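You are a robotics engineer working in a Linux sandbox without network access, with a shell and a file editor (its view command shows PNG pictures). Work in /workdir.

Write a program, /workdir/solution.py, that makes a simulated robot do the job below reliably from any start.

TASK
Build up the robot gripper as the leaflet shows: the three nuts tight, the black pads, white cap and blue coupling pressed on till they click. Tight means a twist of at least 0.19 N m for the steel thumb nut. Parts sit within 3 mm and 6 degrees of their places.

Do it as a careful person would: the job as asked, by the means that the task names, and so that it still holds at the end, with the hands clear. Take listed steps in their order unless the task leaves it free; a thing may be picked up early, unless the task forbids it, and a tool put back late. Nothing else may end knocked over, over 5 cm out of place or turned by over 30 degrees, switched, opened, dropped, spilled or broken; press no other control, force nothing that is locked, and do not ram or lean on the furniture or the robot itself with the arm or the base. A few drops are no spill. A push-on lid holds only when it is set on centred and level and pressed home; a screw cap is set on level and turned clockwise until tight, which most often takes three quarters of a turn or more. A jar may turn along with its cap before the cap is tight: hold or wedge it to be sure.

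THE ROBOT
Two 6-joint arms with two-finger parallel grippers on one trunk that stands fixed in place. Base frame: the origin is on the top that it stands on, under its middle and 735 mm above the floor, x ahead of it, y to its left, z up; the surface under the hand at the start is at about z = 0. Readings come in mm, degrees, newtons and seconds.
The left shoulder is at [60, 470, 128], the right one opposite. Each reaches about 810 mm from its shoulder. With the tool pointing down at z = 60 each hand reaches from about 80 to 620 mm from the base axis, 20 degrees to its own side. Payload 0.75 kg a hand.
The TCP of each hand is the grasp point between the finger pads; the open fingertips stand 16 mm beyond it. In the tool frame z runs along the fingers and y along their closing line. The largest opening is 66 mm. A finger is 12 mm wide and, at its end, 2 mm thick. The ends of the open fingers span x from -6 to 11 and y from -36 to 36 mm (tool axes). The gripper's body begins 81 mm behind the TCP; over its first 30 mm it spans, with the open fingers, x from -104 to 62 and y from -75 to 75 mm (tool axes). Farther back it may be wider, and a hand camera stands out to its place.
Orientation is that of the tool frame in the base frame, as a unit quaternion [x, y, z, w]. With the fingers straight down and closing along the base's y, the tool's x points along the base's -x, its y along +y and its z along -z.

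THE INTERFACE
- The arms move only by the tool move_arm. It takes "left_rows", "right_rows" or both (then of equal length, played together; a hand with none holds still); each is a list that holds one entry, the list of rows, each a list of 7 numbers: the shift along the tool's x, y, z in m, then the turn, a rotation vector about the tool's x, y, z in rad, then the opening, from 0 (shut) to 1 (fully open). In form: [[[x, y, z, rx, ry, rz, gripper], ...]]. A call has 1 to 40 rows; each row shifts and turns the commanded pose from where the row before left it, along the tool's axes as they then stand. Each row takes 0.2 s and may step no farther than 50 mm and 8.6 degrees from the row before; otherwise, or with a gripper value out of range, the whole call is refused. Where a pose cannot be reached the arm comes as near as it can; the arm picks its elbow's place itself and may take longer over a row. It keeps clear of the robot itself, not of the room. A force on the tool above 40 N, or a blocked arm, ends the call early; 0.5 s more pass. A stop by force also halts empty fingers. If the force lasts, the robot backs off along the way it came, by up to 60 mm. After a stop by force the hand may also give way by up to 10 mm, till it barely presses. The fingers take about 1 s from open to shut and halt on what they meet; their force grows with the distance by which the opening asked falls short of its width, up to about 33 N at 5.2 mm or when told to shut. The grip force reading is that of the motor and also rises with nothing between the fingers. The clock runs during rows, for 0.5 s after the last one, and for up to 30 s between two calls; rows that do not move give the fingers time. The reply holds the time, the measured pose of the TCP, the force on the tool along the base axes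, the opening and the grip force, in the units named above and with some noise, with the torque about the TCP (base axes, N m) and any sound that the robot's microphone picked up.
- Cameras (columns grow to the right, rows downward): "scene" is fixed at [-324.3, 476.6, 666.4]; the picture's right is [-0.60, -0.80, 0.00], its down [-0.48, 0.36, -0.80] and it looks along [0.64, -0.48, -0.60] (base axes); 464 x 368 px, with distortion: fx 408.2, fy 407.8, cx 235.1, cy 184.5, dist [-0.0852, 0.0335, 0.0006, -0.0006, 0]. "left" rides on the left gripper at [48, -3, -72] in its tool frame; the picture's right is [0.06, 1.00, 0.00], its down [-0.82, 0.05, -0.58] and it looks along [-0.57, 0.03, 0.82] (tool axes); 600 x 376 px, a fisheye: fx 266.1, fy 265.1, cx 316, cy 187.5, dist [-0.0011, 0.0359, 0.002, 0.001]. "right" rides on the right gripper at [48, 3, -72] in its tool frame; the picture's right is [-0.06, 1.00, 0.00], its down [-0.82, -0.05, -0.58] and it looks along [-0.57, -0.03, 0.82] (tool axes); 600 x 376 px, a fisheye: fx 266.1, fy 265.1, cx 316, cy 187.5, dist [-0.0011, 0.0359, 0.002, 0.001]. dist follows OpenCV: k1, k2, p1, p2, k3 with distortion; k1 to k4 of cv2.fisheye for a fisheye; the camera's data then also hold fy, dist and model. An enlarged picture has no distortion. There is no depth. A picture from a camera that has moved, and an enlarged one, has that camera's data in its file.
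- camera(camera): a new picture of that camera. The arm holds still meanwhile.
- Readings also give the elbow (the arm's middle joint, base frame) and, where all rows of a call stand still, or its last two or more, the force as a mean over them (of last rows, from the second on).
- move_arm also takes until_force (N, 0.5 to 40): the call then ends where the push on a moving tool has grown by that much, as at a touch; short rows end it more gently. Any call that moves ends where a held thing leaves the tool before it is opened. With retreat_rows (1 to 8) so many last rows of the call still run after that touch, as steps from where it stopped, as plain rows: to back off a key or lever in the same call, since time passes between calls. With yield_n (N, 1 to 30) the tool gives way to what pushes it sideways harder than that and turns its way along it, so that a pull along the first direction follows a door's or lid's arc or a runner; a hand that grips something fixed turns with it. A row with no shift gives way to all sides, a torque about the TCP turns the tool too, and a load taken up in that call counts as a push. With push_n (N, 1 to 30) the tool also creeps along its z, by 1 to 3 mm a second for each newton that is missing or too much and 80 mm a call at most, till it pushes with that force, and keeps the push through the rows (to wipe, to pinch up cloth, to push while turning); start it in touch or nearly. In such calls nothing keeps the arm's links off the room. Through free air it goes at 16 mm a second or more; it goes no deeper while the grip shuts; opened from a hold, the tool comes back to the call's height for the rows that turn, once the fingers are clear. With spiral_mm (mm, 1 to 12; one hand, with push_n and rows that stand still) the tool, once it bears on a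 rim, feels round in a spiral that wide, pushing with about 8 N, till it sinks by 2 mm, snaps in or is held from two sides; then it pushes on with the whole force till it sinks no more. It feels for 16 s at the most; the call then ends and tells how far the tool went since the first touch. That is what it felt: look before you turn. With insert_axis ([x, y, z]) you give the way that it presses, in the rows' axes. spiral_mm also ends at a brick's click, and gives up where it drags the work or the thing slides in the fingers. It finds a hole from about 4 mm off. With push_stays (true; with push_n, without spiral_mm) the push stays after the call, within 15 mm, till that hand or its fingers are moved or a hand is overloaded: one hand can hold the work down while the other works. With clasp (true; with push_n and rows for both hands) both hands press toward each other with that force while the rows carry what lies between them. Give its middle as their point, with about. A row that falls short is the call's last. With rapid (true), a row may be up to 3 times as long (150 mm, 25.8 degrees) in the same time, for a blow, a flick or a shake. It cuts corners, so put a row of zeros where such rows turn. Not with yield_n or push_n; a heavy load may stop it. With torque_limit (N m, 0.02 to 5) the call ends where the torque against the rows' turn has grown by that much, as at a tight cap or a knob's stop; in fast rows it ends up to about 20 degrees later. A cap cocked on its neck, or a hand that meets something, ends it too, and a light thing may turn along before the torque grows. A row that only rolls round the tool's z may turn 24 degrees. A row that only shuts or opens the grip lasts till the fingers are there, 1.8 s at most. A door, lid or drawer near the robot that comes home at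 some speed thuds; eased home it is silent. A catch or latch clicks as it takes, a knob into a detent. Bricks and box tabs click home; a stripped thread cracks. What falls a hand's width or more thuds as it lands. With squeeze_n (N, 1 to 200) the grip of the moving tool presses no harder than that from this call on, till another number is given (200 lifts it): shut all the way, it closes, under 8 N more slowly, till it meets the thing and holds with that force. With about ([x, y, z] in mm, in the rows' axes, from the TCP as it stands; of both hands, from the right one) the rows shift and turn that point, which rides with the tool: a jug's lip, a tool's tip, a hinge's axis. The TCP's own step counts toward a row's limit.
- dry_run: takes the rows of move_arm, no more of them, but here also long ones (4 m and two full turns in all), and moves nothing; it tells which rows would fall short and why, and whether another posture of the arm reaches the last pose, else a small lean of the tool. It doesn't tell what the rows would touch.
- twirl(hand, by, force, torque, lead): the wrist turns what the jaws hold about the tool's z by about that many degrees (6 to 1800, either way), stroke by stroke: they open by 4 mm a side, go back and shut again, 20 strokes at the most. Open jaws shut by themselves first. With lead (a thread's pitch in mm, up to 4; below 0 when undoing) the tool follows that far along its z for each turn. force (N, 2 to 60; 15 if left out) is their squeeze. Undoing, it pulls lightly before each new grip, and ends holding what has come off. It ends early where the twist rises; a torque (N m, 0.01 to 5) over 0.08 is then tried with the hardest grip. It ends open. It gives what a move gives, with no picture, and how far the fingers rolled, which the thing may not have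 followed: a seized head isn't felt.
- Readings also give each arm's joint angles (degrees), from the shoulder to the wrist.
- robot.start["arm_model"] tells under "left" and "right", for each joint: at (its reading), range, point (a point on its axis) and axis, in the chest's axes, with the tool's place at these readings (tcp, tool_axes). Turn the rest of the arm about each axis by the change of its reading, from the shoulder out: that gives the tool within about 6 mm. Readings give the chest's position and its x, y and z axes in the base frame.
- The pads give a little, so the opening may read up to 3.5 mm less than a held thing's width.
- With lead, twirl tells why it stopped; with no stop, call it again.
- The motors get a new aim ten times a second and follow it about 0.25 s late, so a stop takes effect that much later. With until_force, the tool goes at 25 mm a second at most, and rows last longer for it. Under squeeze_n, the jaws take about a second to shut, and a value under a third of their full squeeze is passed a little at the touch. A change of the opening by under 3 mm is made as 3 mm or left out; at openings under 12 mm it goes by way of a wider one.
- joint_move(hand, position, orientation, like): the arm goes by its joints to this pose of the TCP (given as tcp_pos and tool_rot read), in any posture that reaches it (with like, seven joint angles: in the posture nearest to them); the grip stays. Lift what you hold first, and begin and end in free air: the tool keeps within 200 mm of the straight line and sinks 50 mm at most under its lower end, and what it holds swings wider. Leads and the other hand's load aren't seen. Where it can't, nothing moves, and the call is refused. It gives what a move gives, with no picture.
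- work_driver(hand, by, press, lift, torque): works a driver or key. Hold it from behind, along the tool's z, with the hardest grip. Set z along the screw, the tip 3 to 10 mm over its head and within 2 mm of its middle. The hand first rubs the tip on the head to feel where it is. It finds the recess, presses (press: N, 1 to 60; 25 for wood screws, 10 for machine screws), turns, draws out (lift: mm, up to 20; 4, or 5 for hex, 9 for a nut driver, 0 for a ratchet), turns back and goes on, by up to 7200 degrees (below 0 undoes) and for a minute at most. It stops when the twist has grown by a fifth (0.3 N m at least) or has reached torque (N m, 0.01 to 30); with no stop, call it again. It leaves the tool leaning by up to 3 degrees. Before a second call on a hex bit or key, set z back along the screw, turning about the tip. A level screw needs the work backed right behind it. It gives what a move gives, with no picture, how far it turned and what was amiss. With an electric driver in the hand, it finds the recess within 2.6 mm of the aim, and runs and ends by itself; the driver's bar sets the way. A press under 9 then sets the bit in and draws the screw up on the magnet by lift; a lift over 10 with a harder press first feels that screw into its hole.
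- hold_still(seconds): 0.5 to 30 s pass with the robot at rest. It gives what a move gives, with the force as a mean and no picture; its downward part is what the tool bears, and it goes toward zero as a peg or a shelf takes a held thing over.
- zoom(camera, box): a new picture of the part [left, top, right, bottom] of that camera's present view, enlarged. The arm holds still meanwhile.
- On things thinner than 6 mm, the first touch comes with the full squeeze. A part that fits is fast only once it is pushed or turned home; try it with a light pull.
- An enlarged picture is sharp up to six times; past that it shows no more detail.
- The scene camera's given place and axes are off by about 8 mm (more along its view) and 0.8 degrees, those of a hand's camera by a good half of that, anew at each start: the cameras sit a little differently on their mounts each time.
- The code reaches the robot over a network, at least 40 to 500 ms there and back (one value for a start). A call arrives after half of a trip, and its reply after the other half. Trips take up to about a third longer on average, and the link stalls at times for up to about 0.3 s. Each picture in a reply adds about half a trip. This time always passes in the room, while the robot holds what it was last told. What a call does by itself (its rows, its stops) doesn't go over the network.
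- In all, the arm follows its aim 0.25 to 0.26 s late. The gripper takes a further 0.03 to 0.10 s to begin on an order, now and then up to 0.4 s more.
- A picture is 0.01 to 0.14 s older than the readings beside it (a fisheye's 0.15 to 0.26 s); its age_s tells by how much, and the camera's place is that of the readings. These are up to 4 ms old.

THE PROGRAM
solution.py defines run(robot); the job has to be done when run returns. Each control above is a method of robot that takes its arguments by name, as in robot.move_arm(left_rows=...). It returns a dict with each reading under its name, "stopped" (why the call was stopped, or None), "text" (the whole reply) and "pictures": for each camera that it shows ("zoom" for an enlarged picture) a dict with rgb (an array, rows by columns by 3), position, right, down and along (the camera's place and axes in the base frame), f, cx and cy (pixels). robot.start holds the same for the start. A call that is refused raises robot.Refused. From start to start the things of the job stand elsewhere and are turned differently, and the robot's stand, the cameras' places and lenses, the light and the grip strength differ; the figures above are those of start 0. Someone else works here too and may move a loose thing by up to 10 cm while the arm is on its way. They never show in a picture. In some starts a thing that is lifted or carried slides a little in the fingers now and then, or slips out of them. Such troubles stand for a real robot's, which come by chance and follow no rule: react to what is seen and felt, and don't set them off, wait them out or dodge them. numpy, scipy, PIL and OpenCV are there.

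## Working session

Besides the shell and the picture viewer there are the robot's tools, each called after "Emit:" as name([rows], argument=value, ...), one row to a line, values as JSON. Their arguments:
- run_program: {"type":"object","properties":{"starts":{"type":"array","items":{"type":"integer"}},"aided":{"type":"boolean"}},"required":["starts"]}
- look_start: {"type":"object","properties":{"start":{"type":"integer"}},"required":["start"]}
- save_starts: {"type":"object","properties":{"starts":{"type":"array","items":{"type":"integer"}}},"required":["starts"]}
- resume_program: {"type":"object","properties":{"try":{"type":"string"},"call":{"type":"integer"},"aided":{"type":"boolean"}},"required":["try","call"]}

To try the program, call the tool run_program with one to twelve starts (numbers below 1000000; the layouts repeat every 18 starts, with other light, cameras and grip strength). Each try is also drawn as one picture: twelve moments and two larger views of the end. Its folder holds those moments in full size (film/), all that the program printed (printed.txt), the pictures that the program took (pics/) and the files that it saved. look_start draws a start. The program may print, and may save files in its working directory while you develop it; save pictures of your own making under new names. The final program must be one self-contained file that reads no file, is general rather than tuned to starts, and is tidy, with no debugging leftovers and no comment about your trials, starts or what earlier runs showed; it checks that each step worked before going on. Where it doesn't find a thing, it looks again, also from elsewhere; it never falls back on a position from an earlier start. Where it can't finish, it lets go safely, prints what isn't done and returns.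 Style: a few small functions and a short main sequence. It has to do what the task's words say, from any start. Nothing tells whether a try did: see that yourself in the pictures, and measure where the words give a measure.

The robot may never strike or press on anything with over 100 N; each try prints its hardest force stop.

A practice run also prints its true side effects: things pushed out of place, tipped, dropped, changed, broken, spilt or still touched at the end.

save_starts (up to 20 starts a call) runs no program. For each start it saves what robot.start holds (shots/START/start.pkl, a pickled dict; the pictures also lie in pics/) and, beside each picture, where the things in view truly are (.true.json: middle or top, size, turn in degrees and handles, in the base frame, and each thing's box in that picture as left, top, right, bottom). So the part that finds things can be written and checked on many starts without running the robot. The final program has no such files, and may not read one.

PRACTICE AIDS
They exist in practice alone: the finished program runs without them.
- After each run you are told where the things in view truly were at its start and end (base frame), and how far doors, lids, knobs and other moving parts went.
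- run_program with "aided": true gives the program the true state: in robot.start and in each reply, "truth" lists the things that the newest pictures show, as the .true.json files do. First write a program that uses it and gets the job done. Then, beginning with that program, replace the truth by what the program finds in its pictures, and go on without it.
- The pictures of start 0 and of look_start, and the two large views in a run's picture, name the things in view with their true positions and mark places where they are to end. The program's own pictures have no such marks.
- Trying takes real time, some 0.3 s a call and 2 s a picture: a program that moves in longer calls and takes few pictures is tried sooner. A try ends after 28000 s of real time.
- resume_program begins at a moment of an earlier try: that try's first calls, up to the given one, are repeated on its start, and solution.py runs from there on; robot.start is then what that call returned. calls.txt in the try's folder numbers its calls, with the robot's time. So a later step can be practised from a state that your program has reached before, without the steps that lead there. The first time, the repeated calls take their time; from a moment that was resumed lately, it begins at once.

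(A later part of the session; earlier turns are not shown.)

Emit:
run_program(starts=[18,19,20,21,28,30,32,33,34,35,23,26], aided=true)

```text
start 18: the program crashed; ended at 1065 s after 420 calls; force stops 0; side effects: none; picture: runs/030_start18/film.png
truly, at the start (base frame, mm): base jaw middle [220.0, 97.0, 24.0], turned 54.0 degrees; brass dowel middle [421.0, 1.0, 11.0], turned -7.0 degrees; gripper finger middle [338.0, 81.0, 8.0], turned 155.0 degrees; base jaw middle [118.0, 67.0, 24.0], turned 112.0 degrees; brass dowel middle [414.0, -269.0, 11.0], turned 69.0 degrees; gripper finger middle [134.0, 195.0, 8.0], turned 8.0 degrees; base jaw middle [123.0, 291.0, 24.0], turned 121.0 degrees; brass dowel middle [401.0, -82.0, 11.0], turned -19.0 degrees; gripper finger middle [289.0, 229.0, 8.0], turned -119.0 degrees; ejector spring middle [406.0, 132.0, 13.0], turned 19.0 degrees; ejector star middle [482.0, 225.0, 4.0], turned 20.0 degrees; steel thumb nut middle [342.0, -416.0, 8.0], turned 156.0 degrees; grip pad middle [432.0, -189.0, 8.0], turned 59.0 degrees; steel thumb nut middle [448.0, -361.0, 8.0], turned 74.0 degrees; grip pad middle [351.0, -350.0, 8.0], turned -129.0 degrees; steel thumb nut middle [343.0, -165.0, 8.0], turned 56.0 degrees
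truly, at the end (base frame, mm): base jaw middle [339.0, -20.0, 70.0], turned 0.0 degrees; brass dowel middle [328.0, -21.0, 66.0], turned 22.0 degrees; gripper finger middle [247.0, -38.0, 68.0], turned 65.0 degrees; base jaw middle [258.0, 27.0, 70.0], turned 120.0 degrees; brass dowel middle [263.0, -57.0, 66.0], turned 97.0 degrees; gripper finger middle [332.0, -21.0, 74.0], turned 0.0 degrees; base jaw middle [258.0, -67.0, 70.0], turned -120.0 degrees; brass dowel middle [264.0, 18.0, 66.0], turned 41.0 degrees; gripper finger middle [262.0, 22.0, 74.0], turned 120.0 degrees; ejector spring middle [406.0, 132.0, 13.0], turned 19.0 degrees; ejector star middle [482.0, 225.0, 4.0], turned 20.0 degrees; steel thumb nut middle [342.0, -416.0, 8.0], turned 156.0 degrees; grip pad middle [432.0, -189.0, 8.0], turned 59.0 degrees; steel thumb nut middle [448.0, -361.0, 8.0], turned 74.0 degrees; grip pad middle [351.0, -350.0, 8.0], turned -129.0 degrees; steel thumb nut middle [343.0, -165.0, 8.0], turned 56.0 degrees
lost

start 19: the program ran to its end; ended at 2457 s after 1024 calls; force stops 0; side effects: none; picture: runs/030_start19/film.png
truly, at the start (base frame, mm): base jaw middle [374.0, 138.0, 24.0], turned 76.0 degrees; brass dowel middle [416.0, -14.0, 11.0], turned 96.0 degrees; gripper finger middle [328.0, 225.0, 8.0], turned 81.0 degrees; base jaw middle [195.0, 94.0, 24.0], turned -116.0 degrees; brass dowel middle [290.0, 85.0, 11.0], turned -114.0 degrees; gripper finger middle [221.0, 199.0, 8.0], turned 132.0 degrees; base jaw middle [79.0, 256.0, 24.0], turned 28.0 degrees; brass dowel middle [260.0, -126.0, 11.0], turned 5.0 degrees; gripper finger middle [168.0, 299.0, 8.0], turned 1.0 degrees; ejector spring middle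 [354.0, 46.0, 13.0], turned -131.0 degrees; ejector star middle [429.0, 311.0, 4.0], turned -175.0 degrees; steel thumb nut middle [475.0, -195.0, 8.0], turned 110.0 degrees; grip pad middle [358.0, -191.0, 8.0], turned 89.0 degrees; steel thumb nut middle [449.0, -309.0, 8.0], turned -88.0 degrees; grip pad middle [199.0, -336.0, 8.0], turned 120.0 degrees; steel thumb nut middle [183.0, -70.0, 8.0], turned 154.0 degrees
truly, at the end (base frame, mm): base jaw middle [258.0, 27.0, 70.0], turned 119.0 degrees; brass dowel middle [328.0, -20.0, 66.0], turned 80.0 degrees; gripper finger middle [332.0, -20.0, 73.0], turned -1.0 degrees; base jaw middle [339.0, -20.0, 70.0], turned -1.0 degrees; brass dowel middle [263.0, 17.0, 66.0], turned 110.0 degrees; gripper finger middle [261.0, 20.0, 73.0], turned 119.0 degrees; base jaw middle [258.0, -67.0, 70.0], turned -121.0 degrees; gripper finger middle [261.0, -62.0, 73.0], turned -121.0 degrees; ejector spring middle [422.0, 28.0, 7.0], turned 109.0 degrees; ejector star middle [429.0, 311.0, 4.0], turned -175.0 degrees; steel thumb nut middle [351.0, -20.0, 85.0], turned 91.0 degrees; grip pad middle [358.0, -191.0, 8.0], turned 89.0 degrees; steel thumb nut middle [252.0, 37.0, 85.0], turned -59.0 degrees; grip pad middle [199.0, -336.0, 8.0], turned 120.0 degrees; steel thumb nut middle [252.0, -77.0, 85.0], turned -11.0 degrees; grip pad middle [312.0, -151.0, 8.0], turned 41.0 degrees
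Not done: spring, yellow star, blue coupling, white cap, black pad 1, black pad 2, black pad 3

start 20: the program crashed; ended at 2604 s after 1150 calls; force stops 0; side effects: ejector spring is still touched; picture: runs/030_start20/film.png
truly, at the start (base frame, mm): base jaw middle [117.0, -180.0, 24.0], turned 150.0 degrees; brass dowel middle [175.0, -256.0, 11.0], turned 19.0 degrees; gripper finger middle [399.0, 49.0, 8.0], turned -106.0 degrees; base jaw middle [155.0, -19.0, 24.0], turned -124.0 degrees; brass dowel middle [323.0, -151.0, 11.0], turned 109.0 degrees; gripper finger middle [171.0, -109.0, 8.0], turned 179.0 degrees; base jaw middle [165.0, 225.0, 24.0], turned 161.0 degrees; brass dowel middle [404.0, -359.0, 11.0], turned 76.0 degrees; gripper finger middle [480.0, 293.0, 8.0], turned -109.0 degrees; ejector spring middle [373.0, -25.0, 13.0], turned -98.0 degrees; ejector star middle [364.0, 242.0, 4.0], turned 131.0 degrees; steel thumb nut middle [369.0, -303.0, 8.0], turned -85.0 degrees; grip pad middle [324.0, 99.0, 8.0], turned -146.0 degrees; steel thumb nut middle [438.0, -268.0, 8.0], turned 176.0 degrees; grip pad middle [381.0, -238.0, 8.0], turned 89.0 degrees; steel thumb nut middle [328.0, -384.0, 8.0], turned 148.0 degrees
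truly, at the end (base frame, mm): base jaw middle [258.0, 26.0, 70.0], turned 119.0 degrees; brass dowel middle [264.0, -57.0, 66.0], turned 19.0 degrees; gripper finger middle [262.0, 21.0, 73.0], turned 118.0 degrees; base jaw middle [258.0, -67.0, 70.0], turned -121.0 degrees; brass dowel middle [328.0, -21.0, 66.0], turned 76.0 degrees; gripper finger middle [262.0, -61.0, 72.0], turned -121.0 degrees; base jaw middle [339.0, -20.0, 70.0], turned 0.0 degrees; brass dowel middle [264.0, 17.0, 66.0], turned 165.0 degrees; gripper finger middle [332.0, -21.0, 73.0], turned 1.0 degrees; ejector spring middle [287.0, -22.0, 124.0], turned -110.0 degrees; ejector star middle [364.0, 242.0, 4.0], turned 131.0 degrees; steel thumb nut middle [351.0, -20.0, 85.0], turned -67.0 degrees; grip pad middle [324.0, 99.0, 8.0], turned -146.0 degrees; steel thumb nut middle [252.0, -77.0, 87.0], turned 61.0 degrees; grip pad middle [381.0, -238.0, 8.0], turned 89.0 degrees; steel thumb nut middle [252.0, 37.0, 85.0], turned -169.0 degrees
call limit

start 21: the program ran to its end; ended at 2385 s after 1149 calls; force stops 0; side effects: none; picture: runs/030_start21/film.png
truly, at the start (base frame, mm): base jaw middle [441.0, 113.0, 24.0], turned -62.0 degrees; brass dowel middle [455.0, -151.0, 11.0], turned -41.0 degrees; gripper finger middle [88.0, -123.0, 8.0], turned 17.0 degrees; base jaw middle [87.0, 160.0, 24.0], turned -94.0 degrees; brass dowel middle [341.0, -342.0, 11.0], turned 128.0 degrees; gripper finger middle [200.0, 139.0, 8.0], turned 70.0 degrees; base jaw middle [317.0, 247.0, 24.0], turned -124.0 degrees; brass dowel middle [240.0, -130.0, 11.0], turned 117.0 degrees; gripper finger middle [352.0, 173.0, 8.0], turned -86.0 degrees;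 ejector spring middle [289.0, -361.0, 13.0], turned 48.0 degrees; ejector star middle [392.0, -104.0, 4.0], turned -105.0 degrees; steel thumb nut middle [167.0, 22.0, 8.0], turned -153.0 degrees; grip pad middle [444.0, -363.0, 8.0], turned 129.0 degrees; steel thumb nut middle [333.0, -225.0, 8.0], turned -179.0 degrees; grip pad middle [474.0, -310.0, 8.0], turned -112.0 degrees; steel thumb nut middle [443.0, -210.0, 8.0], turned 44.0 degrees
truly, at the end (base frame, mm): base jaw middle [258.0, -67.0, 70.0], turned -119.0 degrees; brass dowel middle [264.0, 17.0, 66.0], turned 21.0 degrees; gripper finger middle [333.0, -20.0, 73.0], turned 1.0 degrees; base jaw middle [339.0, -20.0, 70.0], turned 0.0 degrees; brass dowel middle [328.0, -20.0, 66.0], turned 112.0 degrees; gripper finger middle [261.0, -61.0, 73.0], turned -119.0 degrees; base jaw middle [258.0, 26.0, 70.0], turned 120.0 degrees; brass dowel middle [263.0, -58.0, 66.0], turned 117.0 degrees; gripper finger middle [262.0, 20.0, 73.0], turned 118.0 degrees; ejector spring middle [285.0, -21.0, 71.0], turned 96.0 degrees; ejector star middle [277.0, -20.0, 88.0], turned -90.0 degrees; steel thumb nut middle [351.0, -20.0, 85.0], turned 177.0 degrees; grip pad middle [271.0, -43.0, 91.0], turned -137.0 degrees; steel thumb nut middle [252.0, -78.0, 85.0], turned -178.0 degrees; grip pad middle [312.0, -21.0, 91.0], turned -59.0 degrees; steel thumb nut middle [252.0, 37.0, 85.0], turned 73.0 degrees
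The gripper is built up.

start 28: the program crashed; ended at 2143 s after 932 calls; force stops 0; side effects: none; picture: runs/030_start28/film.png
truly, at the start (base frame, mm): base jaw middle [351.0, -111.0, 24.0], turned -138.0 degrees; brass dowel middle [384.0, 43.0, 11.0], turned -168.0 degrees; gripper finger middle [232.0, 112.0, 8.0], turned 85.0 degrees; base jaw middle [229.0, 318.0, 24.0], turned -156.0 degrees; brass dowel middle [87.0, -171.0, 11.0], turned 144.0 degrees; gripper finger middle [156.0, 210.0, 8.0], turned 134.0 degrees; base jaw middle [141.0, 134.0, 24.0], turned -9.0 degrees; brass dowel middle [432.0, -314.0, 11.0], turned -128.0 degrees; gripper finger middle [307.0, 277.0, 8.0], turned 90.0 degrees; ejector spring middle [319.0, 112.0, 13.0], turned -10.0 degrees; ejector star middle [506.0, 242.0, 4.0], turned 53.0 degrees; steel thumb nut middle [311.0, -364.0, 8.0], turned 83.0 degrees; grip pad middle [152.0, 55.0, 8.0], turned -29.0 degrees; steel thumb nut middle [198.0, -121.0, 8.0], turned -30.0 degrees; grip pad middle [380.0, -245.0, 8.0], turned 72.0 degrees; steel thumb nut middle [390.0, -306.0, 8.0], turned 13.0 degrees
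truly, at the end (base frame, mm): base jaw middle [258.0, -66.0, 70.0], turned -120.0 degrees; brass dowel middle [263.0, 17.0, 66.0], turned 173.0 degrees; gripper finger middle [261.0, -60.0, 73.0], turned -120.0 degrees; base jaw middle [339.0, -20.0, 70.0], turned 0.0 degrees; gripper finger middle [333.0, -20.0, 73.0], turned -1.0 degrees; base jaw middle [258.0, 27.0, 70.0], turned 119.0 degrees; brass dowel middle [328.0, -20.0, 66.0], turned -132.0 degrees; gripper finger middle [261.0, 21.0, 73.0], turned 119.0 degrees; ejector spring middle [286.0, -20.0, 71.0], turned -142.0 degrees; ejector star middle [277.0, -20.0, 88.0], turned -91.0 degrees; steel thumb nut middle [252.0, 37.0, 85.0], turned 106.0 degrees; grip pad middle [152.0, 55.0, 8.0], turned -29.0 degrees; steel thumb nut middle [351.0, -20.0, 85.0], turned -61.0 degrees; grip pad middle [380.0, -245.0, 8.0], turned 72.0 degrees; steel thumb nut middle [252.0, -77.0, 85.0], turned 26.0 degrees; grip pad middle [395.0, -174.0, 8.0], turned 81.0 degrees
lost

start 30: the program crashed; ended at 2111 s after 901 calls; force stops 1, the hardest at 40 N; side effects: none; picture: runs/030_start30/film.png
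truly, at the start (base frame, mm): base jaw middle [281.0, 109.0, 24.0], turned 43.0 degrees; brass dowel middle [363.0, -258.0, 11.0], turned 134.0 degrees; gripper finger middle [74.0, 268.0, 8.0], turned 172.0 degrees; base jaw middle [180.0, 12.0, 24.0], turned -85.0 degrees; brass dowel middle [309.0, -328.0, 11.0], turned 156.0 degrees; gripper finger middle [157.0, 89.0, 8.0], turned -114.0 degrees; base jaw middle [271.0, 284.0, 24.0], turned -105.0 degrees; brass dowel middle [118.0, -36.0, 11.0], turned -163.0 degrees; gripper finger middle [325.0, 211.0, 8.0], turned 73.0 degrees; ejector spring middle [337.0, -110.0, 13.0], turned -45.0 degrees; ejector star middle [397.0, 99.0, 4.0], turned 70.0 degrees; steel thumb nut middle [139.0, -281.0, 8.0], turned 39.0 degrees; grip pad middle [391.0, -184.0, 8.0], turned -17.0 degrees; steel thumb nut middle [490.0, -236.0, 8.0], turned 82.0 degrees; grip pad middle [437.0, -114.0, 8.0], turned 91.0 degrees; steel thumb nut middle [394.0, -121.0, 8.0], turned 160.0 degrees
truly, at the end (base frame, mm): base jaw middle [258.0, 27.0, 70.0], turned 120.0 degrees; brass dowel middle [264.0, -57.0, 66.0], turned 163.0 degrees; gripper finger middle [332.0, -20.0, 73.0], turned -1.0 degrees; base jaw middle [258.0, -67.0, 70.0], turned -119.0 degrees; brass dowel middle [328.0, -20.0, 66.0], turned 141.0 degrees; gripper finger middle [262.0, -61.0, 73.0], turned -119.0 degrees; base jaw middle [339.0, -20.0, 70.0], turned -1.0 degrees; brass dowel middle [264.0, 17.0, 66.0], turned -134.0 degrees; gripper finger middle [262.0, 21.0, 73.0], turned 120.0 degrees; ejector spring middle [286.0, -21.0, 71.0], turned 56.0 degrees; ejector star middle [289.0, -27.0, 88.0], turned 30.0 degrees; steel thumb nut middle [252.0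, 37.0, 85.0], turned 43.0 degrees; grip pad middle [391.0, -184.0, 8.0], turned -17.0 degrees; steel thumb nut middle [351.0, -20.0, 85.0], turned 96.0 degrees; grip pad middle [437.0, -114.0, 8.0], turned 91.0 degrees; steel thumb nut middle [252.0, -77.0, 85.0], turned 161.0 degrees
lost

start 32: the program crashed; ended at 1031 s after 449 calls; force stops 0; side effects: none; picture: runs/030_start32/film.png
truly, at the start (base frame, mm): base jaw middle [182.0, -41.0, 24.0], turned -46.0 degrees; brass dowel middle [458.0, 13.0, 11.0], turned -7.0 degrees; gripper finger middle [336.0, 188.0, 8.0], turned 89.0 degrees; base jaw middle [193.0, 232.0, 24.0], turned -32.0 degrees; brass dowel middle [396.0, -180.0, 11.0], turned -140.0 degrees; gripper finger middle [188.0, 316.0, 8.0], turned -139.0 degrees; base jaw middle [237.0, 115.0, 24.0], turned 118.0 degrees; brass dowel middle [63.0, -153.0, 11.0], turned 144.0 degrees; gripper finger middle [330.0, 115.0, 8.0], turned 11.0 degrees; ejector spring middle [478.0, -38.0, 13.0], turned 45.0 degrees; ejector star middle [436.0, 90.0, 4.0], turned -17.0 degrees; steel thumb nut middle [270.0, -376.0, 8.0], turned -120.0 degrees; grip pad middle [404.0, 69.0, 8.0], turned 34.0 degrees; steel thumb nut middle [164.0, -240.0, 8.0], turned 179.0 degrees; grip pad middle [168.0, 60.0, 8.0], turned 70.0 degrees; steel thumb nut middle [236.0, -122.0, 8.0], turned -34.0 degrees
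truly, at the end (base frame, mm): base jaw middle [258.0, -67.0, 70.0], turned -120.0 degrees; brass dowel middle [263.0, 17.0, 66.0], turned -170.0 degrees; gripper finger middle [261.0, 20.0, 74.0], turned 120.0 degrees; base jaw middle [339.0, -20.0, 70.0], turned 0.0 degrees; brass dowel middle [328.0, -20.0, 66.0], turned -177.0 degrees; gripper finger middle [332.0, -19.0, 74.0], turned 0.0 degrees; base jaw middle [258.0, 26.0, 70.0], turned 120.0 degrees; brass dowel middle [264.0, -58.0, 66.0], turned 113.0 degrees; gripper finger middle [300.0, -53.0, 69.0], turned 6.0 degrees; ejector spring middle [478.0, -38.0, 13.0], turned 45.0 degrees; ejector star middle [436.0, 90.0, 4.0], turned -17.0 degrees; steel thumb nut middle [270.0, -376.0, 8.0], turned -120.0 degrees; grip pad middle [404.0, 69.0, 8.0], turned 34.0 degrees; steel thumb nut middle [164.0, -240.0, 8.0], turned 179.0 degrees; grip pad middle [168.0, 60.0, 8.0], turned 70.0 degrees; steel thumb nut middle [236.0, -122.0, 8.0], turned -34.0 degrees
lost

start 33: the program ran to its end; ended at 1369 s after 495 calls; force stops 0; side effects: none; picture: runs/030_start33/film.png
truly, at the start (base frame, mm): base jaw middle [147.0, -77.0, 24.0], turned -86.0 degrees; brass dowel middle [227.0, 196.0, 11.0], turned 20.0 degrees; gripper finger middle [138.0, 356.0, 8.0], turned 163.0 degrees; base jaw middle [85.0, 281.0, 24.0], turned -124.0 degrees; brass dowel middle [236.0, -342.0, 11.0], turned -164.0 degrees; gripper finger middle [263.0, 219.0, 8.0], turned 90.0 degrees; base jaw middle [116.0, 48.0, 24.0], turned 7.0 degrees; brass dowel middle [266.0, -87.0, 11.0], turned -42.0 degrees; gripper finger middle [61.0, 110.0, 8.0], turned 30.0 degrees; ejector spring middle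 [383.0, -100.0, 13.0], turned 149.0 degrees; ejector star middle [346.0, 240.0, 4.0], turned 131.0 degrees; steel thumb nut middle [416.0, -215.0, 8.0], turned 118.0 degrees; grip pad middle [442.0, 162.0, 8.0], turned -88.0 degrees; steel thumb nut middle [395.0, 112.0, 8.0], turned 74.0 degrees; grip pad middle [414.0, -154.0, 8.0], turned 166.0 degrees; steel thumb nut middle [355.0, -40.0, 8.0], turned 71.0 degrees
truly, at the end (base frame, mm): base jaw middle [258.0, -17.0, 70.0], turned -120.0 degrees; brass dowel middle [227.0, 196.0, 11.0], turned 20.0 degrees; gripper finger middle [138.0, 356.0, 8.0], turned 163.0 degrees; base jaw middle [169.0, 118.0, 12.0], turned -161.0 degrees; brass dowel middle [236.0, -342.0, 11.0], turned -164.0 degrees; gripper finger middle [263.0, 219.0, 8.0], turned 90.0 degrees; base jaw middle [339.0, 30.0, 70.0], turned 0.0 degrees; brass dowel middle [266.0, -87.0, 11.0], turned -42.0 degrees; gripper finger middle [61.0, 110.0, 8.0], turned 30.0 degrees; ejector spring middle [383.0, -100.0, 13.0], turned 149.0 degrees; ejector star middle [346.0, 240.0, 4.0], turned 131.0 degrees; steel thumb nut middle [416.0, -215.0, 8.0], turned 118.0 degrees; grip pad middle [442.0, 162.0, 8.0], turned -88.0 degrees; steel thumb nut middle [395.0, 112.0, 8.0], turned 74.0 degrees; grip pad middle [414.0, -154.0, 8.0], turned 166.0 degrees; steel thumb nut middle [355.0, -40.0, 8.0], turned 71.0 degrees
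Not done: base jaw 2, brass dowel 1, brass dowel 2, brass dowel 3, red finger 1, red finger 2, red finger 3, thumb nut 1, thumb nut 2, thumb nut 3, spring, yellow star, blue coupling, white cap, black pad 1, black pad 2, black pad 3

start 34: the program crashed; ended at 2523 s after 1056 calls; force stops 0; side effects: none; picture: runs/030_start34/film.png
truly, at the start (base frame, mm): base jaw middle [294.0, 226.0, 24.0], turned -156.0 degrees; brass dowel middle [153.0, -49.0, 11.0], turned 53.0 degrees; gripper finger middle [273.0, -121.0, 8.0], turned -28.0 degrees; base jaw middle [409.0, 229.0, 24.0], turned 118.0 degrees; brass dowel middle [440.0, -182.0, 11.0], turned -153.0 degrees; gripper finger middle [366.0, -144.0, 8.0], turned 116.0 degrees; base jaw middle [413.0, 104.0, 24.0], turned 150.0 degrees; brass dowel middle [186.0, -66.0, 11.0], turned 71.0 degrees; gripper finger middle [208.0, 80.0, 8.0], turned 132.0 degrees; ejector spring middle [98.0, -168.0, 13.0], turned -49.0 degrees; ejector star middle [70.0, 296.0, 4.0], turned -83.0 degrees; steel thumb nut middle [452.0, -251.0, 8.0], turned 116.0 degrees; grip pad middle [404.0, -63.0, 8.0], turned -56.0 degrees; steel thumb nut middle [88.0, -254.0, 8.0], turned -128.0 degrees; grip pad middle [136.0, 4.0, 8.0], turned -103.0 degrees; steel thumb nut middle [336.0, -344.0, 8.0], turned 32.0 degrees
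truly, at the end (base frame, mm): base jaw middle [258.0, -67.0, 70.0], turned -121.0 degrees; brass dowel middle [264.0, -57.0, 66.0], turned 40.0 degrees; gripper finger middle [261.0, -61.0, 73.0], turned -121.0 degrees; base jaw middle [339.0, -20.0, 70.0], turned -1.0 degrees; brass dowel middle [263.0, 17.0, 66.0], turned -82.0 degrees; gripper finger middle [332.0, -20.0, 73.0], turned -1.0 degrees; base jaw middle [258.0, 27.0, 70.0], turned 119.0 degrees; brass dowel middle [328.0, -20.0, 66.0], turned 55.0 degrees; gripper finger middle [261.0, 21.0, 73.0], turned 119.0 degrees; ejector spring middle [88.0, -118.0, 7.0], turned -2.0 degrees; ejector star middle [70.0, 296.0, 4.0], turned -83.0 degrees; steel thumb nut middle [351.0, -20.0, 85.0], turned 160.0 degrees; grip pad middle [404.0, -63.0, 8.0], turned -56.0 degrees; steel thumb nut middle [252.0, -77.0, 85.0], turned -159.0 degrees; grip pad middle [136.0, 4.0, 8.0], turned -103.0 degrees; steel thumb nut middle [252.0, 37.0, 85.0], turned 16.0 degrees
lost

start 35: the program ran to its end; ended at 2075 s after 949 calls; force stops 0; side effects: none; picture: runs/030_start35/film.png
truly, at the start (base frame, mm): base jaw middle [332.0, 303.0, 24.0], turned -4.0 degrees; brass dowel middle [271.0, -121.0, 11.0], turned -139.0 degrees; gripper finger middle [205.0, 131.0, 8.0], turned 103.0 degrees; base jaw middle [93.0, -13.0, 24.0], turned -71.0 degrees; brass dowel middle [399.0, -302.0, 11.0], turned -96.0 degrees; gripper finger middle [390.0, 55.0, 8.0], turned 151.0 degrees; base jaw middle [165.0, 35.0, 24.0], turned 176.0 degrees; brass dowel middle [390.0, -246.0, 11.0], turned -76.0 degrees; gripper finger middle [208.0, 301.0, 8.0], turned -147.0 degrees; ejector spring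 middle [190.0, -65.0, 13.0], turned -17.0 degrees; ejector star middle [346.0, 174.0, 4.0], turned 9.0 degrees; steel thumb nut middle [430.0, -135.0, 8.0], turned 12.0 degrees; grip pad middle [471.0, -348.0, 8.0], turned -106.0 degrees; steel thumb nut middle [140.0, -126.0, 8.0], turned 12.0 degrees; grip pad middle [274.0, -352.0, 8.0], turned 122.0 degrees; steel thumb nut middle [49.0, -291.0, 8.0], turned -21.0 degrees
truly, at the end (base frame, mm): base jaw middle [339.0, -20.0, 70.0], turned 0.0 degrees; brass dowel middle [328.0, -20.0, 66.0], turned -19.0 degrees; gripper finger middle [261.0, -61.0, 73.0], turned -120.0 degrees; base jaw middle [258.0, -67.0, 70.0], turned -121.0 degrees; brass dowel middle [264.0, -57.0, 66.0], turned -66.0 degrees; gripper finger middle [262.0, 20.0, 73.0], turned 121.0 degrees; base jaw middle [258.0, 26.0, 70.0], turned 120.0 degrees; brass dowel middle [264.0, 17.0, 66.0], turned -2.0 degrees; gripper finger middle [332.0, -20.0, 73.0], turned 1.0 degrees; ejector spring middle [285.0, -21.0, 71.0], turned -137.0 degrees; ejector star middle [277.0, -20.0, 88.0], turned -90.0 degrees; steel thumb nut middle [252.0, -77.0, 85.0], turned 8.0 degrees; grip pad middle [272.0, -43.0, 91.0], turned -155.0 degrees; steel thumb nut middle [351.0, -20.0, 85.0], turned -23.0 degrees; grip pad middle [311.0, -21.0, 91.0], turned 172.0 degrees; steel thumb nut middle [252.0, 37.0, 85.0], turned -63.0 degrees
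The gripper is built up.

start 23: the program crashed; ended at 2081 s after 819 calls; force stops 0; side effects: jaw thumb nut on the floor; picture: runs/030_start23/film.png
truly, at the start (base frame, mm): base jaw middle [142.0, 28.0, 24.0], turned 176.0 degrees; brass dowel middle [384.0, -291.0, 11.0], turned 96.0 degrees; gripper finger middle [92.0, 180.0, 8.0], turned -68.0 degrees; base jaw middle [369.0, 75.0, 24.0], turned 7.0 degrees; brass dowel middle [428.0, -84.0, 11.0], turned 178.0 degrees; gripper finger middle [305.0, 195.0, 8.0], turned -176.0 degrees; base jaw middle [361.0, 254.0, 24.0], turned -34.0 degrees; brass dowel middle [184.0, -128.0, 11.0], turned -149.0 degrees; gripper finger middle [263.0, 271.0, 8.0], turned 163.0 degrees; ejector spring middle [224.0, 139.0, 13.0], turned 137.0 degrees; ejector star middle [397.0, 153.0, 4.0], turned 3.0 degrees; steel thumb nut middle [110.0, -331.0, 8.0], turned -62.0 degrees; grip pad middle [190.0, -227.0, 8.0], turned -150.0 degrees; steel thumb nut middle [419.0, -37.0, 8.0], turned -50.0 degrees; grip pad middle [367.0, -190.0, 8.0], turned -18.0 degrees; steel thumb nut middle [333.0, -345.0, 8.0], turned 157.0 degrees
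truly, at the end (base frame, mm): base jaw middle [258.0, 27.0, 70.0], turned 120.0 degrees; brass dowel middle [263.0, 17.0, 66.0], turned 39.0 degrees; gripper finger middle [261.0, -62.0, 74.0], turned -120.0 degrees; base jaw middle [339.0, -20.0, 70.0], turned -1.0 degrees; gripper finger middle [261.0, 20.0, 74.0], turned 119.0 degrees; base jaw middle [258.0, -67.0, 70.0], turned -120.0 degrees; brass dowel middle [328.0, -20.0, 66.0], turned -45.0 degrees; gripper finger middle [332.0, -20.0, 73.0], turned 2.0 degrees; ejector spring middle [224.0, 139.0, 13.0], turned 137.0 degrees; ejector star middle [397.0, 153.0, 4.0], turned 3.0 degrees; steel thumb nut middle [-433.0, -60.0, -727.0], turned -76.0 degrees; grip pad middle [190.0, -227.0, 8.0], turned -150.0 degrees; steel thumb nut middle [481.0, -71.0, 8.0], turned 134.0 degrees; grip pad middle [367.0, -190.0, 8.0], turned -18.0 degrees; steel thumb nut middle [351.0, -20.0, 85.0], turned 171.0 degrees; grip pad middle [214.0, -328.0, 8.0], turned -160.0 degrees
lost

start 26: the program crashed; ended at 2783 s after 1092 calls; force stops 0; side effects: none; picture: runs/030_start26/film.png
truly, at the start (base frame, mm): base jaw middle [347.0, -129.0, 24.0], turned -129.0 degrees; brass dowel middle [184.0, -21.0, 11.0], turned 36.0 degrees; gripper finger middle [307.0, 316.0, 8.0], turned -138.0 degrees; base jaw middle [125.0, -1.0, 24.0], turned -144.0 degrees; brass dowel middle [142.0, -314.0, 11.0], turned -178.0 degrees; gripper finger middle [417.0, 296.0, 8.0], turned 46.0 degrees; base jaw middle [337.0, 106.0, 24.0], turned -69.0 degrees; brass dowel middle [347.0, -181.0, 11.0], turned -29.0 degrees; gripper finger middle [188.0, 180.0, 8.0], turned 64.0 degrees; ejector spring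 middle [126.0, -109.0, 13.0], turned -45.0 degrees; ejector star middle [424.0, 193.0, 4.0], turned -57.0 degrees; steel thumb nut middle [412.0, -224.0, 8.0], turned -42.0 degrees; grip pad middle [277.0, 77.0, 8.0], turned 34.0 degrees; steel thumb nut middle [307.0, -440.0, 8.0], turned 71.0 degrees; grip pad middle [344.0, -301.0, 8.0], turned -171.0 degrees; steel thumb nut middle [417.0, -22.0, 8.0], turned -156.0 degrees
truly, at the end (base frame, mm): base jaw middle [258.0, -67.0, 70.0], turned -120.0 degrees; gripper finger middle [262.0, -61.0, 73.0], turned -120.0 degrees; base jaw middle [258.0, 27.0, 70.0], turned 119.0 degrees; brass dowel middle [328.0, -20.0, 66.0], turned 111.0 degrees; gripper finger middle [332.0, -20.0, 73.0], turned 0.0 degrees; base jaw middle [339.0, -20.0, 70.0], turned -1.0 degrees; brass dowel middle [264.0, -57.0, 66.0], turned -7.0 degrees; gripper finger middle [261.0, 21.0, 73.0], turned 121.0 degrees; ejector spring middle [89.0, -122.0, 7.0], turned 7.0 degrees; ejector star middle [424.0, 193.0, 4.0], turned -57.0 degrees; steel thumb nut middle [252.0, 37.0, 85.0], turned 71.0 degrees; grip pad middle [277.0, 77.0, 8.0], turned 34.0 degrees; steel thumb nut middle [351.0, -20.0, 85.0], turned 114.0 degrees; grip pad middle [344.0, -301.0, 8.0], turned -171.0 degrees; steel thumb nut middle [252.0, -77.0, 85.0], turned 150.0 degrees; grip pad middle [224.0, -284.0, 8.0], turned 174.0 degrees
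lost
```

```bash
cd /workdir; cat > dr.sh <<'E'
#!/bin/bash
grep -E 'DROPPED|MISHAP|STOP|stray|TRUTH|SEEK|==|BLOCKED' runs/$1/log.txt | grep -vE 'on purpose|torque grew' | awk -v n=${2:-0} -F'[][]' '/DROPPED/{f=1} f && $2>=n' | sed 's/np.float64//g; s/array//g; s/[()]//g; s/  */ /g; s/\.0,/,/g; s/; the commanded.*//' | cut -c1-${3:-150}
E
chmod +x dr.sh; for s in 18 32 33; do echo "--- $s"; ./dr.sh 030_start$s | head -45; done
```

```text
--- 18
[256] DROPPED red finger 2 25 26 [247.34 -0.88 119.47]
[264] stray red finger [0.88, [241., -3., 67.], [-0.01, 0. , 1. ], 0.88, [241., -3., 67.], [-0.01, -0. , 1. ], 0.88, [241., -3., 68.], [-0.02, 0. , 1.
[264] TRUTH [[241, -4, 66.0], 114, 0]
[264] == red finger red finger 1 left 19 [132.15 197.19 6.46]
[307] == red finger red finger 2 right 47 [241.38 -2.74 67.27]
[345] == red finger red finger 3 left 77 [336.62 82.76 6.56]
[359] DROPPED red finger 3 40 33 [279.41 -25.29 122.56]
[367] stray red finger [0.61, [251., -42., 61.], [ 0.62, -0.76, 0.19], 0.6, [245., -34., 78.], [-0.09, -0.99, 0.13], 0.6, [245., -36., 68.], [-0.12, 0
[367] TRUTH [[247, -38, 68.0], 65, 148, [332, -21, 74.0], 0, 0, [262, 22, 74.0], 120, 0]
[367] SEEK red finger
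[420] stray red finger [0.59, [246., -35., 74.], [ 0.08, -0.95, -0.31], 0.56, [244., -36., 61.], [-0.09, -0.14, -0.99], 0.56, [245., -35., 73.], [ 0.0
[420] TRUTH [[247, -38, 68.0], 65, 148, [332, -21, 74.0], 0, 0, [262, 22, 74.0], 120, 0]
[420] SEEK red finger
--- 32
[356] DROPPED red finger 1 25 29 [310.73 -29.88 121.9 ]
[364] stray red finger [0.86, [300., -51., 68.], [-0.2 , 0.01, -0.98], 0.86, [300., -51., 68.], [-0.2 , 0.01, -0.98], 0.86, [300., -51., 68.], [-0.2 ,
[364] TRUTH [[261, 20, 74.0], 120, 0, [300, -53, 69.0], 6, 168]
[364] == red finger red finger 1 left 59 [180.39 316.91 7.66]
[398] SEEK red finger
[449] stray red finger [0.83, [300., -51., 68.], [-0.19, -0.01, -0.98], 0.83, [300., -51., 68.], [-0.19, -0.01, -0.98], 0.83, [300., -51., 68.], [-0.1
[449] TRUTH [[261, 20, 74.0], 120, 0, [332, -19, 74.0], 0, 0, [300, -53, 69.0], 6, 168]
[449] SEEK red finger
--- 33
[81] DROPPED base jaw 3 10 31 [259.01 -6.8 87.36]
[89] stray base jaw [0.7, [264., -23., 75.], [-0.04, -0.31, 0.95], 0.53, [273., -29., 65.], [ 0.12, -0.99, -0.02], 0.51, [250., -16., 67.], [-0.1 , -0
[89] TRUTH [[262, -24, 78.0], -121, 20]
[89] == base jaw base jaw 2 left 30 [116.16 47.07 23.44]
[106] MISHAP the fingers have not got round the part
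[111] == base jaw base jaw 1 left 31 [117.36 47.29 22.61]
[125] DROPPED base jaw 1 25 13 [317.26 40.68 104.4 ]
[133] stray base jaw [0.76, [317., 40., 82.], [0.03, 0.01, 1. ], 0.76, [317., 40., 81.], [0.03, 0.01, 1. ], 0.72, [317., 40., 81.], [ 0.05, -0.01, 1. 
[133] TRUTH [[262, -24, 78.0], -121, 20, [316, 39, 82.0], 0, 0]
[133] == base jaw base jaw 1 left 32 [316.95 39.79 81.57]
[163] == base jaw base jaw 2 left 47 [ 82.77 278.67 23.72]
[178] DROPPED base jaw 2 40 33 [224.86 97.94 89.9 ]
[182] == base jaw base jaw 3 right 76 [264.22 -23.61 74.66]
[226] == base jaw None left 445 [247.4 161.76 11.47]
[244] == base jaw None left 445 [170. 120. 11.9]
[246] MISHAP the part is not where it was
[250] == base jaw None left 445 [168.49 118.95 11.92]
[269] == base jaw None left 445 [170. 120. 11.9]
[271] MISHAP the part is not where it was
[275] == base jaw base jaw 2 left 30 [175.53 104.84 23.25]
[277] == base jaw None left 445 [170.35 119.76 10.95]
[294] == base jaw None left 445 [170. 120. 11.9]
[296] MISHAP the part is not where it was
[300] == base jaw base jaw 2 left 72 [174.13 102.59 23.81]
[302] == base jaw None left 445 [170.4 117.61 11.1 ]
[321] == base jaw None left 445 [170. 120. 11.9]
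[323] MISHAP the part is not where it was
[327] == base jaw None left 445 [170.6 120.3 12.08]
[346] == base jaw None left 445 [170. 120. 11.9]
[348] MISHAP the part is not where it was
[352] == base jaw None left 445 [169.59 118.22 11.53]
[368] == base jaw None left 445 [170. 120. 11.9]
[370] MISHAP the part is not where it was
[374] == base jaw None left 445 [168.32 118.63 11.88]
[393] == base jaw None left 445 [170. 120. 11.9]
[395] MISHAP the part is not where it was
[403] stray base jaw [0.29, [204., 83., 55.], [ 0.27, 0.95, -0.18], 0.28, [215., 100., 87.], [ 0.41, -0.91, 0.08], 0.26, [217., 101., 84.], [ 0.99, 0.
[403] TRUTH [[258, -17, 70.0], -120, 0, [339, 30, 70.0], 0, 0]
[403] SEEK base jaw
[448] == base jaw None left 445 [168.39 120.93 12.03]
[469] == base jaw None left 445 [170. 120. 11.9]
[471] MISHAP the part is not where it was
[475] == base jaw None left 445 [169.15 119.55 11.81]
```

```bash
cd /workdir && sed -i 's/cut -c1-${3:-150}/sed "s#\\(stray[^]]*][^]]*]\\).*#\\1#" | cut -c1-${3:-150}/' dr.sh; for s in 19 20 21 28 30; do echo "--- $s"; ./dr.sh 030_start$s 0 120| head -38; done
```

```text
--- 19
[704] DROPPED spring 40 24 [311.92 4.47 124.45]
[708] == spring spring left 15 [414.56 29.65 12.1 ]
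[723] MISHAP the fingers have not closed on the part
[727] == spring spring left 15 [414.56 29.65 12.1 ]
[732] MISHAP the part does not show under the fingers
[736] == spring spring left 15 [414.54 36.1 12.69]
[747] MISHAP the fingers have not closed on the part
[751] == spring spring left 16 [423.48 23.58 12.89]
[756] MISHAP the part does not show under the fingers
[760] == spring spring left 17 [418.48 25.28 12.69]
[765] MISHAP the part does not show under the fingers
[773] stray spring [0.39, [278., -13., 63.], [-1. , 0. , 0.01]
[773] TRUTH []
[773] SEEK spring
[820] stray spring [0.62, [ 306., -154., 14.], [-1. , 0.03, 0. ]
[820] TRUTH []
[820] == spring spring right 137 [ 305.98 -154.26 13.7 ]
[822] MISHAP the part is not where it was
[830] stray spring [0.72, [ 308., -158., 10.], [-0.99, 0.15, -0.04]
[830] TRUTH []
[830] == spring spring right 130 [ 308.02 -157.72 9.9 ]
[832] MISHAP the part is not where it was
[840] stray spring [0.72, [ 307., -157., 10.], [-0.99, 0.14, 0.02]
[840] TRUTH []
[840] == spring spring right 106 [ 307.26 -157.2 10.43]
[842] MISHAP the part is not where it was
[850] stray spring [0.74, [ 308., -157., 10.], [-0.99, 0.16, 0.02]
[850] TRUTH []
[850] == spring spring right 117 [ 308.14 -157.27 9.62]
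[852] MISHAP the part is not where it was
[860] stray spring [0.71, [ 307., -157., 11.], [-1. , -0.04, 0.03]
[860] TRUTH []
[860] == spring spring right 100 [ 307.41 -157.44 10.82]
[862] MISHAP the part is not where it was
[870] stray spring [0.73, [ 309., -156., 8.], [-1. , -0.02, 0.05]
[870] TRUTH []
[870] == spring spring right 127 [ 308.53 -156.39 8.19]
[872] MISHAP the part is not where it was
--- 20
[267] DROPPED red finger 2 0 5 [252.72 21.66 97.23]
[276] MISHAP the part does not show in its seat
[284] stray red finger [0.79, [250., 21., 86.], [ 0.43, -0.05, 0.9 ]
[284] TRUTH [[257, 18, 87.0], 105, 26]
[284] == red finger red finger 1 left 12 [472.82 294.37 7.27]
[299] DROPPED red finger 1 0 12 [324.66 -18.59 100.2 ]
[302] == red finger red finger 1 right 2 [325.22 -18.5 83.53]
[334] == red finger red finger 3 right 18 [ 165.55 -108.27 5.95]
[349] DROPPED red finger 3 10 33 [265.23 -67.04 126.83]
[353] == red finger red finger 3 right 3 [ 354.77 -143.79 7.7 ]
[384] == red finger red finger 2 right 22 [249.62 20.83 86.72]
[415] == thumb nut thumb nut 1 right 0 [ 434.44 -261.97 7.76]
[431] DROPPED thumb nut 1 10 25 [333.97 -19.18 116.01]
[439] stray thumb nut [0.72, [320., 104., 8.], [-0.98, -0.11, 0.16]
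[439] TRUTH [[336, -17, 85.0], -117, 1]
[439] == thumb nut thumb nut 1 right 1 [ 367.91 -299.6 9.05]
[466] BLOCKED
[475] BLOCKED
[488] BLOCKED
[504] BLOCKED
[512] BLOCKED
[513] MISHAP the part does not go into its seat
[522] == thumb nut thumb nut 1 right 1 [ 430.13 -119.3 7.81]
[547] BLOCKED
[559] BLOCKED
[572] BLOCKED
[589] BLOCKED
[602] BLOCKED
[603] MISHAP the part does not go into its seat
[613] == thumb nut thumb nut 1 right 1 [ 432.83 -119.24 7.81]
[742] == thumb nut thumb nut 2 right 1 [ 326.74 -380.86 7.5 ]
[858] == thumb nut None left 472 [320.11 104.48 8.35]
[862] MISHAP the part is not where it was
[870] stray thumb nut [0.62, [315., 83., 47.], [-0.94, -0.01, -0.33]
[870] TRUTH [[351, -20, 85.0], -67, 0, [331, 1, 71.0], -177, 90, [252, 37, 85.0], -169, 0]
[870] == thumb nut None left 188 [314.72 83.37 46.76]
[872] MISHAP the part is not where it was
[880] stray thumb nut [0.64, [316., 91., 34.], [-0.95, 0.04, 0.31]
--- 21
[749] DROPPED blue coupling 40 31 [218.99 18.62 97.04]
[753] == blue coupling None left 146 [176.94 50.6 8.16]
[770] == blue coupling blue coupling left 74 [ 90. 160. 8.]
[802] == white cap white cap right 12 [ 323. -114.29 7.01]
[836] == black pad black pad 2 right 85 [ 448.52 -363.62 6.95]
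[862] BLOCKED
[875] BLOCKED
[885] BLOCKED
[901] BLOCKED
[920] BLOCKED
[921] MISHAP the part does not go into its seat
[930] == black pad black pad 1 right 74 [ 90. -160. 8.15]
[945] DROPPED black pad 1 40 25 [356.44 -23.87 103.99]
[953] stray black pad [0.1, [359., -34., 59.], [ 0.12, 0.1 , -0.99]
[953] TRUTH []
[953] == black pad black pad 2 right 85 [ 178.06 -354.98 7.72]
[985] == black pad None right 158 [ 478.83 -310.17 7.16]
[1002] == black pad black pad 1 right 75 [ 90. -240. 8.15]
[1044] SEEK black pad
[1092] == black pad None right 189 [ 489.56 -147.09 7.85]
[1109] == black pad black pad 3 right 76 [ 90. -240. 8.15]
[1126] DROPPED black pad 3 0 19 [274.97 -44.17 100.66]
--- 28
[791] DROPPED blue coupling 25 28 [233.07 2. 90.77]
[799] stray blue coupling [0.62, [242., -33., 65.], [-0.99, -0.15, -0.01]
[799] TRUTH [[286, -20, 71.0], -142, 0]
[799] == blue coupling None left 253 [242.18 -32.64 65.35]
[820] == blue coupling blue coupling left 73 [ 90. 160. 8.]
[863] == white cap white cap right 1 [ 460.78 -210.62 6.8 ]
[877] DROPPED white cap 40 22 [327.92 -10.77 122.59]
[885] stray white cap [0.27, [237., -33., 63.], [-1. , -0.04, 0.03]
[885] TRUTH []
[885] SEEK white cap
[929] == white cap white cap left 5 [379.54 239.03 6.95]
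[932] SEEK white cap
--- 30
[682] DROPPED spring 0 15 [291.04 -16.47 119.1 ]
[685] == yellow star yellow star left 4 [394.13 103.42 4.03]
[701] DROPPED yellow star 10 26 [292.13 -7.43 126.9 ]
[709] stray yellow star [0.79, [256., -22., 77.], [ 0.27, -0.26, 0.93]
[709] TRUTH [[248, -32, 78.0], -6, 22]
[709] == yellow star yellow star right 80 [256.06 -21.91 77.19]
[737] == blue coupling blue coupling right 120 [ 180.98 -110.3 7.81]
[747] STOP move_arm stopped in row 2 right hand: the force on the tool passed its limit at 40 N the readings are from af
[747] MISHAP stopped in row 2 right hand: the force on the tool passed its limit at 40 N the readings are from after the
[752] == blue coupling blue coupling right 137 [ 179.75 -112. 9.1 ]
[799] == white cap white cap right 10 [ 234.88 -105.95 7.21]
[817] DROPPED white cap 25 30 [269.97 -27.32 132.98]
[821] == white cap white cap right 76 [ 227.09 -154.39 6.84]
[823] MISHAP the part is not where it was
[831] stray white cap [0.47, [ 224., -152., 14.], [-0.92, 0.01, -0.39]
[831] TRUTH []
[831] == white cap None right 211 [ 224.14 -152.24 14.33]
[833] MISHAP the part is not where it was
[841] stray white cap [0.45, [ 227., -152., 12.], [-0.92, -0.02, -0.39]
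[841] TRUTH []
[845] stray white cap [0.3, [283., 39., 62.], [-1. , 0. , -0.05]
[845] TRUTH []
[845] SEEK white cap
[891] == white cap white cap right 32 [ 227.1 -152.71 6.93]
[893] MISHAP the part is not where it was
[901] stray white cap [0.5, [ 224., -149., 3.], [-0.07, -0.13, -0.99]
[901] TRUTH []
[901] SEEK white cap
```

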